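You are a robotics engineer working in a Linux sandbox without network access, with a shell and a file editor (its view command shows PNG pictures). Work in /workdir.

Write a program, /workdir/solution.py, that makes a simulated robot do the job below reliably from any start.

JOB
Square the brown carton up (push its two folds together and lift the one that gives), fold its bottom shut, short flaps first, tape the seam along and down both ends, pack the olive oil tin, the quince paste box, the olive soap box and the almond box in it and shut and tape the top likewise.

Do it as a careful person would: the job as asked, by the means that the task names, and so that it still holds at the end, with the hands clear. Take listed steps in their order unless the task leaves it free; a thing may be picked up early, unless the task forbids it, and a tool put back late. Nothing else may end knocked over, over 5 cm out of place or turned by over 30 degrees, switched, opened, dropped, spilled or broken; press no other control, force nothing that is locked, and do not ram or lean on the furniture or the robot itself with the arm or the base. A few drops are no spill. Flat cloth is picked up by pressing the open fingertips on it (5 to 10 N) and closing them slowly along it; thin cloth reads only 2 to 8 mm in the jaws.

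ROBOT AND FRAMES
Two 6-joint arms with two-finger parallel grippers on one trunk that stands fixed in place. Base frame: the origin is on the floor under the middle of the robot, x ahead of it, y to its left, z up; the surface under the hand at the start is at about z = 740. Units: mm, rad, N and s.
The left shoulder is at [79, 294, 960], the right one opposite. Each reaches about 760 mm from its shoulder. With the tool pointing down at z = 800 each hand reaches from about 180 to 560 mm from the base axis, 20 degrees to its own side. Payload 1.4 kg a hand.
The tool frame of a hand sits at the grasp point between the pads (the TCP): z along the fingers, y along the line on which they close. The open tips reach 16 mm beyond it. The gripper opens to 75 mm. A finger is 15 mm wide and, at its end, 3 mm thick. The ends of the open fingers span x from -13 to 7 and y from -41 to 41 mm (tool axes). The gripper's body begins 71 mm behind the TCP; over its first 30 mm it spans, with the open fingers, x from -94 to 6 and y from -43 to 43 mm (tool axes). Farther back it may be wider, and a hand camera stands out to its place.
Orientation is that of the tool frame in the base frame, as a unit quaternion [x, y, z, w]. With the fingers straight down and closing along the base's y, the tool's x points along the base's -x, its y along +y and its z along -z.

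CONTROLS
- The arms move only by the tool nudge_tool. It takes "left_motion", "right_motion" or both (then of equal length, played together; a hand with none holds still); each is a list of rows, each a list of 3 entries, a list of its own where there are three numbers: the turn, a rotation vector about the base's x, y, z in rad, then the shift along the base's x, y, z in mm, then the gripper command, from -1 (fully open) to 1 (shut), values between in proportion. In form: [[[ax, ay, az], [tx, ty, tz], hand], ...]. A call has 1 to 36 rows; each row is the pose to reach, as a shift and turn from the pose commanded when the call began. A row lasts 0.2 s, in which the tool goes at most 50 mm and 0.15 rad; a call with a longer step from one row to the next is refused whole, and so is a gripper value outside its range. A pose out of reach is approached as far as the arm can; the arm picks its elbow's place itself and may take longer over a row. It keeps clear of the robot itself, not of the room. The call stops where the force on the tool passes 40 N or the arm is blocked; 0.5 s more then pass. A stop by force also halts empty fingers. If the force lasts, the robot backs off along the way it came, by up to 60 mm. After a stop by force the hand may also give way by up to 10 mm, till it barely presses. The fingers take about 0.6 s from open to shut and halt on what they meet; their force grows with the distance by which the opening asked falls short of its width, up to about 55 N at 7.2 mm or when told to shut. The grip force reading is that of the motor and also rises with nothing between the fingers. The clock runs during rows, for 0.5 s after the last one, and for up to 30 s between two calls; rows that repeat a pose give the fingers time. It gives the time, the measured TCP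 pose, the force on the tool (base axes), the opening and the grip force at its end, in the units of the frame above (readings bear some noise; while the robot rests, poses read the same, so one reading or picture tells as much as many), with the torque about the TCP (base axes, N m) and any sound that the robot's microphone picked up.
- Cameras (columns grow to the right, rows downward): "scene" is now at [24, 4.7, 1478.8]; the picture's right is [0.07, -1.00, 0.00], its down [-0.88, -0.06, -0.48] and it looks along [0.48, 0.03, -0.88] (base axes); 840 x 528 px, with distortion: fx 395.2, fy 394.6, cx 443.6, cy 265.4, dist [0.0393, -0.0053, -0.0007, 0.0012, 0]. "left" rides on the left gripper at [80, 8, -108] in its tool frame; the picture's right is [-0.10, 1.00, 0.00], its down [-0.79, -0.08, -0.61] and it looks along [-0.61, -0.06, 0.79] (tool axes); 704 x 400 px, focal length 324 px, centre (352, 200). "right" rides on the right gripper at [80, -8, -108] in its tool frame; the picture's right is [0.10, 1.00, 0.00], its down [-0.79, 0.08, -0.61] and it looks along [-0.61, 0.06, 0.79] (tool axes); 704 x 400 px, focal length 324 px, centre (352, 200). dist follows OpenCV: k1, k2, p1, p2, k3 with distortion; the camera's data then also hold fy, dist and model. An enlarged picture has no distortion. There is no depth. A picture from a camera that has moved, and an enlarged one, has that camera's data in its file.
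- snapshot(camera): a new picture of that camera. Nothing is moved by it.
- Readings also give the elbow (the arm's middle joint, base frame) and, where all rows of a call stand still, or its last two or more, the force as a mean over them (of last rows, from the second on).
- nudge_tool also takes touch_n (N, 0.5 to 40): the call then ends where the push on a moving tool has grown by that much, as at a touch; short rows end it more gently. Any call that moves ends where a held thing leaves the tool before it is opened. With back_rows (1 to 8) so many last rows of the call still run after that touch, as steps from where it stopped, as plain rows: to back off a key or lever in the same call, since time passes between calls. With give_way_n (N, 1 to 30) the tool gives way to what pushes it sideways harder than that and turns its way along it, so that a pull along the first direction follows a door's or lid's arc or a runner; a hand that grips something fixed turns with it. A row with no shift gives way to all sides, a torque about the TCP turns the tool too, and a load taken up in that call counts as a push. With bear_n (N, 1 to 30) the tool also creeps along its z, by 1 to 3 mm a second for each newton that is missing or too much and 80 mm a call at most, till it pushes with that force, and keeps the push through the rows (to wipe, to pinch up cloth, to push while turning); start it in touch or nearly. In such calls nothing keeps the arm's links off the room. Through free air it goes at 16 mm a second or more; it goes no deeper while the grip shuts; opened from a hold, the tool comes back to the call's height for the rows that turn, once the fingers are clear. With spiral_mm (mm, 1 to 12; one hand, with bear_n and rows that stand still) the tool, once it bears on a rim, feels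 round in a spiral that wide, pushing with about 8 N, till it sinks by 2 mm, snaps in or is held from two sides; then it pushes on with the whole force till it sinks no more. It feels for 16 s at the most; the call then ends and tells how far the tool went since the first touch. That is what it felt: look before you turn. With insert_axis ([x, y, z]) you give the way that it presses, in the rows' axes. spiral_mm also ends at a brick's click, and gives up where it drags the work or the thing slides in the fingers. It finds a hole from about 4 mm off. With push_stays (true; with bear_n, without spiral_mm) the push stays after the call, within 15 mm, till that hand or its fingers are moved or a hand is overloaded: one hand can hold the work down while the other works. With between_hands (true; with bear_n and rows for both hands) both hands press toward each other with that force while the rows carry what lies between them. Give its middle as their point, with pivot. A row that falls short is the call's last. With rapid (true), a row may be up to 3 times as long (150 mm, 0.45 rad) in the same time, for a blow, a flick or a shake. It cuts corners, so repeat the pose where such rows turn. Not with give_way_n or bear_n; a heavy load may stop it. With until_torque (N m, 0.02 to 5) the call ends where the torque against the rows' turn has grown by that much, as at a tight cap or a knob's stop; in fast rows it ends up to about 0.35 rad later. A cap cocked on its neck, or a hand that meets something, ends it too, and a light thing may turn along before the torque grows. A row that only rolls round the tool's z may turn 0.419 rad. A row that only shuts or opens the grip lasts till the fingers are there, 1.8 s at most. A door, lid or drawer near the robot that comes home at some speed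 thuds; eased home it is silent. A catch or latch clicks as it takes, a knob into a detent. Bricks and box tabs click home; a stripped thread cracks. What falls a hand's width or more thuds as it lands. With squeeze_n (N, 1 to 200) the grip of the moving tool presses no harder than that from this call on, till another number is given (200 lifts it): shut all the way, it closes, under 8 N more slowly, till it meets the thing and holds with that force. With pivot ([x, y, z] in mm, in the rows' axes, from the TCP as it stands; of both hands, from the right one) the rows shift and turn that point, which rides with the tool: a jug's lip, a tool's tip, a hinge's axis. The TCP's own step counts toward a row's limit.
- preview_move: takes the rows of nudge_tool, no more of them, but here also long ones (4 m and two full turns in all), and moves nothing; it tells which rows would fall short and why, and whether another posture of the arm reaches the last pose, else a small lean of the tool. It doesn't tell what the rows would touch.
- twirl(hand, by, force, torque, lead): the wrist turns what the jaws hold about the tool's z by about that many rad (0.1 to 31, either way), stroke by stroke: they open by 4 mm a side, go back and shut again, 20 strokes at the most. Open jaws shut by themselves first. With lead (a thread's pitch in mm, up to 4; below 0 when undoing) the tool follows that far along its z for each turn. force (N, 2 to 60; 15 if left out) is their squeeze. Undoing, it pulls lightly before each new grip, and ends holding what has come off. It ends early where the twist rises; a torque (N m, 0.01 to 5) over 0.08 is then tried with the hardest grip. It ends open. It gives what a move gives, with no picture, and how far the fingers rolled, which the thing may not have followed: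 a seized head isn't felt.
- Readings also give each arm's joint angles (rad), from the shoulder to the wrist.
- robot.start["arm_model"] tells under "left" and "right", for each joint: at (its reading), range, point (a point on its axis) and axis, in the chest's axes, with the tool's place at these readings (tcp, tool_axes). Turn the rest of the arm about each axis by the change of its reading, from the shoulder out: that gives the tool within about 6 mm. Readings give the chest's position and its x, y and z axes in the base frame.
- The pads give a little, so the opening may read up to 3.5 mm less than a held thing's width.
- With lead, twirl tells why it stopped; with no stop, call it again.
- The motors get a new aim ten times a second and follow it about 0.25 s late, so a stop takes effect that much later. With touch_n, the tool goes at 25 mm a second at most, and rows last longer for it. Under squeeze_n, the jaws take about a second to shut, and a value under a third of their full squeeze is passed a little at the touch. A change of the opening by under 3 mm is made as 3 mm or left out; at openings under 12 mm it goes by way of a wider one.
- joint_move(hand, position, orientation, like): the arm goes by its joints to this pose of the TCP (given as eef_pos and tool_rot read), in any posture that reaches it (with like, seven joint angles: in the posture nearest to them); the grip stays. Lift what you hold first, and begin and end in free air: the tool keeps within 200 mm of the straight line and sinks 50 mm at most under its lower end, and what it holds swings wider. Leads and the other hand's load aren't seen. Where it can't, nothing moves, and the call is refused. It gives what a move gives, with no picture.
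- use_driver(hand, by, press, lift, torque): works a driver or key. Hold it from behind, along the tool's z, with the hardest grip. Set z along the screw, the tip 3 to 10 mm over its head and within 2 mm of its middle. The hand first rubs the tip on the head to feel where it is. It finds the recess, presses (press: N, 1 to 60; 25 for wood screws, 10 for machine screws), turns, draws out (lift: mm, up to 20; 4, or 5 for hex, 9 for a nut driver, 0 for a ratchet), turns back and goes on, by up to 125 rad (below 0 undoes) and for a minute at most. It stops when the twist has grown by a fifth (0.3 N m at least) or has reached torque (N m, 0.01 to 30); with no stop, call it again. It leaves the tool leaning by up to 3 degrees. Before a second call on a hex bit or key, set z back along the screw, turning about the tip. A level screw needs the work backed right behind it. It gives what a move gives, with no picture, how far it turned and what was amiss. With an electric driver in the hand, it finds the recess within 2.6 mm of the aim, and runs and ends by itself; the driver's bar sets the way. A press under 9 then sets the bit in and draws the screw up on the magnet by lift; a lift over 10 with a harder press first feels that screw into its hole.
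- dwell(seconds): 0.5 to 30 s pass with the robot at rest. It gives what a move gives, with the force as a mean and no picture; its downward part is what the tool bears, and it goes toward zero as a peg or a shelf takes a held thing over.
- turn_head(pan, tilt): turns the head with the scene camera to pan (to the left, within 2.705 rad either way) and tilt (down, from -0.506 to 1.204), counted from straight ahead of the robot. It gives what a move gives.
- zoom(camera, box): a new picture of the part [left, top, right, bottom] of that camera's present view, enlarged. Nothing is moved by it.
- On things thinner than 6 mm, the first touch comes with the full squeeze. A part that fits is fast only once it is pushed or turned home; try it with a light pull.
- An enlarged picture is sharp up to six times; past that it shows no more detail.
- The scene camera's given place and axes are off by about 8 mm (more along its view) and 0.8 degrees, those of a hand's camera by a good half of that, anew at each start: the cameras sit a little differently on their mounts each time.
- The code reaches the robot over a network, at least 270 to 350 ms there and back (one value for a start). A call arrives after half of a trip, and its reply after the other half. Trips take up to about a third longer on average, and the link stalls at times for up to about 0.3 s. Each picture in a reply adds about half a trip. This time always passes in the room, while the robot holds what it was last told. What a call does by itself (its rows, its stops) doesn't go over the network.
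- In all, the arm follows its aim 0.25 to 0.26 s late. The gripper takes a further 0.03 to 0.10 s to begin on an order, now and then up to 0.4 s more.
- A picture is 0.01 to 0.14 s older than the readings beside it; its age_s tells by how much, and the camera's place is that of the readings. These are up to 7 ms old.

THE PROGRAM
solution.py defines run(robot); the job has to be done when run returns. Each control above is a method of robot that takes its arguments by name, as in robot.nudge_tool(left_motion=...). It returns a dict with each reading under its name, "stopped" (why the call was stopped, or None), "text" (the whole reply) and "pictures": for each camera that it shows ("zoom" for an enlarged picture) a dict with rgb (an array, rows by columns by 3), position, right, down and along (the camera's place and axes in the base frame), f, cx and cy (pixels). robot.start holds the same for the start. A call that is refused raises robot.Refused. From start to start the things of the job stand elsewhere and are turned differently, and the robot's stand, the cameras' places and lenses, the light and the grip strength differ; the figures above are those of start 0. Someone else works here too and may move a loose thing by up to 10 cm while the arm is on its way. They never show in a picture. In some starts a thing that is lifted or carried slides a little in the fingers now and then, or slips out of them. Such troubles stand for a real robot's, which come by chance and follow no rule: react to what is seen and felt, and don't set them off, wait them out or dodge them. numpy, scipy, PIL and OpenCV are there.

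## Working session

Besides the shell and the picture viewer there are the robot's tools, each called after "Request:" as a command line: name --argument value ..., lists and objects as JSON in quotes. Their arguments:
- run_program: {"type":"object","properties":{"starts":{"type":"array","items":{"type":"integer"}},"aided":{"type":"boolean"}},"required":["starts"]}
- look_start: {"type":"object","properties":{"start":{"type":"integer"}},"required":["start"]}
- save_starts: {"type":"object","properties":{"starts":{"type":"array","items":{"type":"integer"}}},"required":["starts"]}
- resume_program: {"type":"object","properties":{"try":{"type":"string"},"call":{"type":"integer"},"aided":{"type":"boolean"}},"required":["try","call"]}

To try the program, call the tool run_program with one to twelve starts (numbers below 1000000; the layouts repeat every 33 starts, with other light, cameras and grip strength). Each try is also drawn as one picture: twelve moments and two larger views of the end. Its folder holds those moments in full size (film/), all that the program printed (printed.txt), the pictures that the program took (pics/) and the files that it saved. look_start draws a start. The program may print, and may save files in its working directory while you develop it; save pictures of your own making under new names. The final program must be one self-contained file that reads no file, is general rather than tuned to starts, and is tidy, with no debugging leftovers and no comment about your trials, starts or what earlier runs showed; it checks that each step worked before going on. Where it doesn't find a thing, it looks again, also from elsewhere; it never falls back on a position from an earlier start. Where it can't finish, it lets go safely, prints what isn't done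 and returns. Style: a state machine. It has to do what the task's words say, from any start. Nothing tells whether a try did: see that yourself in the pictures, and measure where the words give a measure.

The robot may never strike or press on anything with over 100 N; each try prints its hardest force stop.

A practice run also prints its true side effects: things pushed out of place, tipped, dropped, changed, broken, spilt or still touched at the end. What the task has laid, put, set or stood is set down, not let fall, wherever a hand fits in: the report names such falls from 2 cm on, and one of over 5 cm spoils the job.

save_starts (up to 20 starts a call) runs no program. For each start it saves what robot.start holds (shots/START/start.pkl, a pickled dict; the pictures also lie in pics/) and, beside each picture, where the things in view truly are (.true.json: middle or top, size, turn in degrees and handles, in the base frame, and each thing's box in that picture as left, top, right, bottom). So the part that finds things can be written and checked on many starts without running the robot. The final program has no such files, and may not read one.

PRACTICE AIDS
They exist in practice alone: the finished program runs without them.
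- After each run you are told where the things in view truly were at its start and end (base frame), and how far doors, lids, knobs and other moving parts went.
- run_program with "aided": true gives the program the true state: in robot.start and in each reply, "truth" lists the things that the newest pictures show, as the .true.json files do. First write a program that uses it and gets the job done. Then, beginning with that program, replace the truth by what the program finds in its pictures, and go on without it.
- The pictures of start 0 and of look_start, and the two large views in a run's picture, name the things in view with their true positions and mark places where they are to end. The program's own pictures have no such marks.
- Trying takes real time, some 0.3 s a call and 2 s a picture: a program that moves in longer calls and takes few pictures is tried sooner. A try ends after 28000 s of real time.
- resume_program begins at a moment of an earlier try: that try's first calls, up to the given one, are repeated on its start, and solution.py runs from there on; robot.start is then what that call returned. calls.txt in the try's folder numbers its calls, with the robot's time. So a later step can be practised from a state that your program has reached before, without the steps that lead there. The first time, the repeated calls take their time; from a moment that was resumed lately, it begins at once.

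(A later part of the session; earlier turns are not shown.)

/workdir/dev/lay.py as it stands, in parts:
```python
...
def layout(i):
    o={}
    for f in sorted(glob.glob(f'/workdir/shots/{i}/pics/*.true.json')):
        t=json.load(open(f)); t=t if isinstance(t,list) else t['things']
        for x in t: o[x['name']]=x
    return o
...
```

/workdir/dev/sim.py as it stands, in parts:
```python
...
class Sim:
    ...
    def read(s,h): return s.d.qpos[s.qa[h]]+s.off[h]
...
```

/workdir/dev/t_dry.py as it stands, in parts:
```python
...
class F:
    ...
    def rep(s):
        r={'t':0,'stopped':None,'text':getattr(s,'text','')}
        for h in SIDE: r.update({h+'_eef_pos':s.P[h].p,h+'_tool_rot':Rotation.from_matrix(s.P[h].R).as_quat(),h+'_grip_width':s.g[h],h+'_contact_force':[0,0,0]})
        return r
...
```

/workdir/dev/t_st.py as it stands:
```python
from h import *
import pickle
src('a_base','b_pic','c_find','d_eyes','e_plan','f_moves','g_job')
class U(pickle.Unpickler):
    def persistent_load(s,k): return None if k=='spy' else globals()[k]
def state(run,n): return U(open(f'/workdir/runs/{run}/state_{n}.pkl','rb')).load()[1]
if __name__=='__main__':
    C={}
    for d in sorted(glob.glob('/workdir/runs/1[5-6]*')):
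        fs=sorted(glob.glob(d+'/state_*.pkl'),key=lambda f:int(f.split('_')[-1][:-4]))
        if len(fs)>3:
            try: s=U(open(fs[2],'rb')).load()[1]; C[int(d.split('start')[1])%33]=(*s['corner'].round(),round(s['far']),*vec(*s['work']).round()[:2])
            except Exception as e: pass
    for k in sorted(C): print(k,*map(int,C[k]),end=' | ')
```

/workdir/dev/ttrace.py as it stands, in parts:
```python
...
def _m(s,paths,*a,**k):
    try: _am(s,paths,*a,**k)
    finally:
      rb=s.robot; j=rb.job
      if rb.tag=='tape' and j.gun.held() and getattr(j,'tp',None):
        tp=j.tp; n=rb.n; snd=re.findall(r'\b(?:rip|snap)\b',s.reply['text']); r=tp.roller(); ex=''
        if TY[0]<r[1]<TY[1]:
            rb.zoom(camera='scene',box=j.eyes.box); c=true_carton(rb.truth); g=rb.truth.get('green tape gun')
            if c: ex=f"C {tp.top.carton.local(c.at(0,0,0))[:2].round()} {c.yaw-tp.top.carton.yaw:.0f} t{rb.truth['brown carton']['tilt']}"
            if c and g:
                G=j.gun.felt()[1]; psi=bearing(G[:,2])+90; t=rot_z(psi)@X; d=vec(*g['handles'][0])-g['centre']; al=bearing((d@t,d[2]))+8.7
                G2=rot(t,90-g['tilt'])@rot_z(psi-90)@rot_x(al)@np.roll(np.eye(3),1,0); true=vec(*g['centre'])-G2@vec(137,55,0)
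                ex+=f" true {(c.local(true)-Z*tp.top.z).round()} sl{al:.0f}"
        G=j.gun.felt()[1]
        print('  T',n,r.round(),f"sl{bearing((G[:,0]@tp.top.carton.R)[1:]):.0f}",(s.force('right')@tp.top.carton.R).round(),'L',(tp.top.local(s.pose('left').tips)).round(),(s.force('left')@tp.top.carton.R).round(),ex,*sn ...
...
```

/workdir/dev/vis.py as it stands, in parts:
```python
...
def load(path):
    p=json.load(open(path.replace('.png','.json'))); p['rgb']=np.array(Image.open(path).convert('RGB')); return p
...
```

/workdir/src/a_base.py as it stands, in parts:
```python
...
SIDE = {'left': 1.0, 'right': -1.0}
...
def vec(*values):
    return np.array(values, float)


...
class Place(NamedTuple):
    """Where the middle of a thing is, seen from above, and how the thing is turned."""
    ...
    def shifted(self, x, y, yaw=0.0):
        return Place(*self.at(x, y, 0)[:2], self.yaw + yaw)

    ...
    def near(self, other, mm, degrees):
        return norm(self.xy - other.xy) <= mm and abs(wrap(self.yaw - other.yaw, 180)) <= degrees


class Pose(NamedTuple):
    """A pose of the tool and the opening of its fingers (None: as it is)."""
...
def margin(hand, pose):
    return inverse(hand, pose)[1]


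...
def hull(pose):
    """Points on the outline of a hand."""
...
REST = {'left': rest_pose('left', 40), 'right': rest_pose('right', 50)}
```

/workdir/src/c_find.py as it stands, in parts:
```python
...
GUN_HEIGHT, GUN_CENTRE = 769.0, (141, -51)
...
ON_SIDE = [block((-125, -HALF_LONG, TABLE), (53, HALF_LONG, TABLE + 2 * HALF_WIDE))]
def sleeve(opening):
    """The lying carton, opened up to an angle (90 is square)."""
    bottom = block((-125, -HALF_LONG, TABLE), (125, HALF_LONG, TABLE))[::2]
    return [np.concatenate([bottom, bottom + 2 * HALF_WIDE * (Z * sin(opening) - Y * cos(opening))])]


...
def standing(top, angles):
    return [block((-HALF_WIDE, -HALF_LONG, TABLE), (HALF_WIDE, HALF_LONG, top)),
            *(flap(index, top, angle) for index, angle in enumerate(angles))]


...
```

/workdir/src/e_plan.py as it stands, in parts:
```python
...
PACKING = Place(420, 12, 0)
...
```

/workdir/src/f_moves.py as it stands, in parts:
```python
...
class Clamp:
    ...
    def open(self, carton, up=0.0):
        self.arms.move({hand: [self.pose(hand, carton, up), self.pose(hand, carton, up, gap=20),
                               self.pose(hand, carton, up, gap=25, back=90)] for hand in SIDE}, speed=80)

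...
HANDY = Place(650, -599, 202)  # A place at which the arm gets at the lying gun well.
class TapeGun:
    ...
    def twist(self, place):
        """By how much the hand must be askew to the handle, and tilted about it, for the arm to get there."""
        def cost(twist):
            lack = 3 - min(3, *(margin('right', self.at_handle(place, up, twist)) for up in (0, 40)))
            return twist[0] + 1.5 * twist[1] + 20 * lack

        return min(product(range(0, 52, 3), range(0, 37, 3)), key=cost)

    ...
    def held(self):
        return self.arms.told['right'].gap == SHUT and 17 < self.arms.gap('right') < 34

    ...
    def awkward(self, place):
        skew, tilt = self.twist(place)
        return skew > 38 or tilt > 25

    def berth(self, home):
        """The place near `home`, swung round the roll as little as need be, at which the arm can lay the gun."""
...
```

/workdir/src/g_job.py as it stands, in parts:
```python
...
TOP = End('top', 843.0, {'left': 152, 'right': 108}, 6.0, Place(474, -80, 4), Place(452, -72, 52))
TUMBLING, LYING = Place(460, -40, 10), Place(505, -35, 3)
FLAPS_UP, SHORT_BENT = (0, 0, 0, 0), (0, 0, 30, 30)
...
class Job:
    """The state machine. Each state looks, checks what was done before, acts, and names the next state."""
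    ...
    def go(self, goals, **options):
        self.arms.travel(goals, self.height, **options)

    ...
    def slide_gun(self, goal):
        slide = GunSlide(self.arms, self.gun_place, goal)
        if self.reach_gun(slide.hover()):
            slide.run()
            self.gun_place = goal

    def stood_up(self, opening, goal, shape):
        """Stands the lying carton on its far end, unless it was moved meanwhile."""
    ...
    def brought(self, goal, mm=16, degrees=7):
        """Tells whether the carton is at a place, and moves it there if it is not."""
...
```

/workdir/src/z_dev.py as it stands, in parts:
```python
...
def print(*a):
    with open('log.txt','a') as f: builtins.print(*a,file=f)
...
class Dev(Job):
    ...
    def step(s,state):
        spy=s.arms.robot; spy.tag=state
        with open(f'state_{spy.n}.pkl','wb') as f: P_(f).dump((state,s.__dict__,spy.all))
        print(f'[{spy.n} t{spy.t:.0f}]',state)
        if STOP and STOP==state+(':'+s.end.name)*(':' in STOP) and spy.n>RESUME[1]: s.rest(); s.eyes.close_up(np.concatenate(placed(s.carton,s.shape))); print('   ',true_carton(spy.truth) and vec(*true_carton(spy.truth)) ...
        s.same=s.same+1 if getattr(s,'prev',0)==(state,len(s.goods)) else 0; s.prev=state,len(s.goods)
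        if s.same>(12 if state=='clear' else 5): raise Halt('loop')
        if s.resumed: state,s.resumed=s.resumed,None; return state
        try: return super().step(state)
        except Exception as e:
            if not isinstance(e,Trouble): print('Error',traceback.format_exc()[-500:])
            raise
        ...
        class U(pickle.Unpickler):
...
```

```bash
cd /workdir/dev; cat > t_dry2.py <<'E'
from t_st import *
class F:
    class Refused(Exception): pass
    def __init__(s): s.P={h:REST[h] for h in SIDE}; s.g={'left':3,'right':3}; s.start=s.rep(); s.n=0; s.low=[]
    def rep(s):
        r={'t':0,'stopped':None,'text':''}
        for h in SIDE: r.update({h+'_eef_pos':s.P[h].p,h+'_tool_rot':Rotation.from_matrix(s.P[h].R).as_quat(),h+'_grip_width':s.g[h],h+'_contact_force':[0,0,0]})
        return r
    def nudge_tool(s,**k):
        s.n+=1; o=[]
        for h in SIDE:
            if h+'_motion' in k:
                ps=[Pose(s.P[h].p+w[1],Rotation.from_rotvec(w[0]).as_matrix()@s.P[h].R) for w in k[h+'_motion']]
                s.P[h]=ps[-1]; o.append(f'{h[0]}{min(margin(h,p) for p in ps):.0f}z{min(hull(p)[:,2].min() for p in ps):.0f}')
        s.low.append('/'.join(o)); return s.rep()
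for c in (LYING,LYING.shifted(25,20,8),LYING.shifted(-28,-20,-9)):
    f=F(); j=Job(f); j.carton=c; j.shape=ON_SIDE
    j.approach=lambda goals,solids,**k:(j.go(goals),True)[1]
    print(j.stood_up(90,PACKING.shifted(8,0),standing(TOP.hinge,FLAPS_UP)),*f.low)
print(ON_SIDE[0][:,0].max(), sleeve(90)[0][:,0].max())
f=F(); j=Job(f); j.carton=LYING.shifted(40,30,20); j.shape=ON_SIDE; j.approach=lambda goals,solids,**k:(j.go(goals),True)[1]; j.brought(LYING,30,10); print(*f.low)
for lay in range(33):
    L=layout(lay); t=L.get('green tape gun')
    if not t: continue
    g=Place(*t['centre'][:2],t['yaw']).shifted(141,-51,180)
    f=F(); f.g['right']=25; j=Job(f); j.gun_place=g; j.approach=lambda goals,solids,**k:(j.go(goals),True)[1]
    aw=j.gun.awkward(g); print(lay,vec(*g).round(),j.gun.twist(g),aw,end=' ')
    if aw:
        j.slide_gun(HANDY); print(j.gun.held(),*f.low,end=' // '); f.low=[]; j.slide_gun(g); print(*f.low,end='')
    print()
E
python3 t_dry2.py
```

```text
True l30z876/r15z876 l27z751/r7z751 l31z751/r12z751 l31z760/r15z760 l30z891 r33z891 l30z882/r33z882 l41z882/r40z882 l42z896/r41z896
True l24z876/r18z876 l24z751/r10z751 l31z751/r14z751 l31z760/r17z760 l30z891 r33z891 l30z882/r33z882 l41z882/r40z882 l42z896/r41z896
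True l26z876/r20z876 l19z751/r9z751 l25z751/r12z751 l25z760/r12z760 l30z891 r33z891 l30z882/r33z882 l41z882/r40z882 l42z896/r41z896
53.0 125.0Traceback (most recent call last):
  File "/workdir/dev/t_dry2.py", line 21, in <module>
    f=F(); j=Job(f); j.carton=LYING.shifted(40,30,20); j.shape=ON_SIDE; j.approach=lambda goals,solids,**k:(j.go(goals),True)[1]; j.brought(LYING,30,10); print(*f.low)
                                                                                                                                  ~~~~~~~~~^^^^^^^^^^^^^
  File "/workdir/src/g_job.py", line 288, in brought
    clamp.slide(self.carton, goal)
    ~~~~~~~~~~~^^^^^^^^^^^^^^^^^^^
  File "/workdir/src/f_moves.py", line 333, in slide
    self.close(start)
    ~~~~~~~~~~^^^^^^^
  File "/workdir/src/f_moves.py", line 313, in close
    self.check()
    ~~~~~~~~~~^^
  File "/workdir/src/f_moves.py", line 321, in check
    raise Trouble('the carton is not between the hands')
t_st.Trouble: the carton is not between the hands
```

```bash
cd /workdir/dev; sed -i 's/^for c in (LYING,/Clamp.check=lambda s:None\nfor c in (LYING,/' t_dry2.py; python3 t_dry2.py | tail -36; grep -n "ON_SIDE\|^def sleeve" -A6 ../src/c_find.py | head -60
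```

```text
True l30z876/r15z876 l27z751/r7z751 l31z751/r12z751 l31z760/r15z760 l30z891 r33z891 l30z882/r33z882 l41z882/r40z882 l42z896/r41z896
True l24z876/r18z876 l24z751/r10z751 l31z751/r14z751 l31z760/r17z760 l30z891 r33z891 l30z882/r33z882 l41z882/r40z882 l42z896/r41z896
True l26z876/r20z876 l19z751/r9z751 l25z751/r12z751 l25z760/r12z760 l30z891 r33z891 l30z882/r33z882 l41z882/r40z882 l42z896/r41z896
53.0 125.0
l34z867/r33z868 l40z804/r34z802 l39z804/r27z794 l39z821/r27z802 l34z825/r29z813 l30z823/r33z816 l30z804/r37z798 l33z804/r40z800
14 [ 572. -512.  190.] (12, 0) False 
15 [ 674. -496.  210.] (0, 0) False 
24 [ 669. -525.  195.] (12, 0) False 
306:ON_SIDE = [block((-125, -HALF_LONG, TABLE), (53, HALF_LONG, TABLE + 2 * HALF_WIDE))]
307-
308-
309:def sleeve(opening):
310-    """The lying carton, opened up to an angle (90 is square)."""
311-    bottom = block((-125, -HALF_LONG, TABLE), (125, HALF_LONG, TABLE))[::2]
312-    return [np.concatenate([bottom, bottom + 2 * HALF_WIDE * (Z * sin(opening) - Y * cos(opening))])]
313-
314-
315-def flap(index, top, angle):
```

```bash
cd /workdir/dev; cat > t_dry3.py <<'E'
exec(open('t_dry2.py').read().split('Clamp.check')[0])
G={}
for d in sorted(glob.glob('/workdir/runs/1[5-6]*')):
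    fs=sorted(glob.glob(d+'/state_*.pkl'),key=lambda f:int(f.split('_')[-1][:-4]))
    if len(fs)>3 and fs[0].endswith('_0.pkl'):
        try: s=U(open(fs[2],'rb')).load()[1]; G[int(d.split('start')[1])%33]=s['gun_place']
        except Exception as e: pass
for lay,g in sorted(G.items()):
    f=F(); f.g['right']=25; j=Job(f); j.gun_place=g; j.approach=lambda goals,solids,**k:(j.go(goals),True)[1]
    aw=j.gun.awkward(g); b=j.gun.berth(g); ok=b.shifted(*GUN_CENTRE).near(g.shifted(*GUN_CENTRE),32,20); print(lay,vec(*g).round(),j.gun.twist(g),aw,ok,end=' ')
    if aw:
        j.slide_gun(HANDY); print(j.gun.held(),*f.low,end=' // '); f.low=[]
    if not ok: j.gun_place=b; j.slide_gun(g); print(*f.low,end='')
    print()
E
python3 t_dry3.py
```

```text
0 [ 638. -493.  206.] (0, 0) False True 
1 [ 717. -688.  194.] (6, 12) False True 
2 [ 670. -721.  169.] (30, 0) False False r12z832 r15z787 r18z756 r18z756 r18z757 r66z757 r66z756 r65z771
3 [ 652. -521.  188.] (21, 0) False True 
4 [ 708. -725.  200.] (0, 24) False True 
5 [ 640. -626.  198.] (0, 0) False True 
6 [ 580. -647.  193.] (0, 0) False True 
7 [ 701. -630.  186.] (18, 0) False True 
8 [ 734. -500.  193.] (24, 0) False True 
9 [ 624. -661.  190.] (3, 0) False True 
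10 [ 708. -682.  180.] (24, 3) False False r3z831 r5z786 r8z755 r9z755 r9z757 r59z757 r59z755 r60z770
11 [ 769. -416.  199.] (24, 0) False False r28z832 r30z787 r32z756 r33z756 r33z757 r62z757 r62z756 r61z771
12 [ 674. -710.  190.] (6, 6) False True 
13 [ 736. -709.  194.] (6, 21) False True 
14 [ 574. -513.  190.] (12, 0) False True 
15 [ 676. -496.  210.] (0, 0) False True 
16 [ 720. -686.  175.] (30, 6) False False r4z830 r5z785 r6z754 r6z754 r6z756 r64z756 r64z754 r65z769
17 [ 796. -667.  190.] (15, 27) True False False r9z832 r9z787 r6z756 r6z756 r7z757 r44z757 r44z756 r33z771 // r33z832 r36z787 r43z756 r44z756 r7z757 r6z757 r6z756 r8z771
18 [ 672. -420.  209.] (6, 0) False True 
19 [ 694. -529.  192.] (18, 0) False True 
20 [ 610. -537.  196.] (6, 0) False True 
21 [ 698. -703.  168.] (36, 0) False False r3z829 r6z785 r9z754 r10z754 r10z755 r71z755 r71z754 r69z769
22 [ 678. -515.  176.] (42, 0) True False False r36z832 r42z787 r42z756 r43z756 r43z757 r44z757 r44z756 r33z771 // r33z832 r36z787 r43z756 r44z756 r43z757 r43z757 r43z756 r42z771
23 [ 690. -731.  175.] (24, 6) False False r5z829 r4z785 r4z754 r5z754 r5z756 r59z756 r59z754 r59z769
24 [ 671. -528.  194.] (15, 0) False True 
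25 [ 711. -585.  207.] (0, 3) False True 
26 [ 760. -507.  195.] (21, 0) False True 
27 [ 673. -609.  191.] (12, 0) False True 
28 [ 658. -606.  183.] (21, 0) False True 
29 [ 544. -732.  167.] (21, 0) False True 
30 [ 765. -666.  164.] (48, 9) True False False r35z832 r65z787 r63z756 r63z756 r44z757 r44z757 r44z756 r33z771 // r33z832 r36z787 r43z756 r44z756 r44z757 r63z757 r63z756 r64z771
31 [ 749. -666.  174.] (33, 9) False False r6z826 r7z782 r9z752 r9z752 r9z753 r66z753 r66z752 r68z770
32 [ 796. -729.  194.] (0, 36) True False False r18z814 r13z773 r6z744 r6z744 r7z746 r43z746 r43z744 r38z762 // r38z814 r39z773 r42z744 r43z744 r7z746 r6z746 r6z744 r11z762
```

```bash
cd /workdir; sed -i "s/else 5): raise Halt('loop')/else 8): raise Halt('loop')/" src/z_dev.py; TR=99 FIX=0 ./dv; tail -1 solution.py
```

```text
STOP=''; RESUME=('',0,''); FIX=0; TROUBLES=99
```

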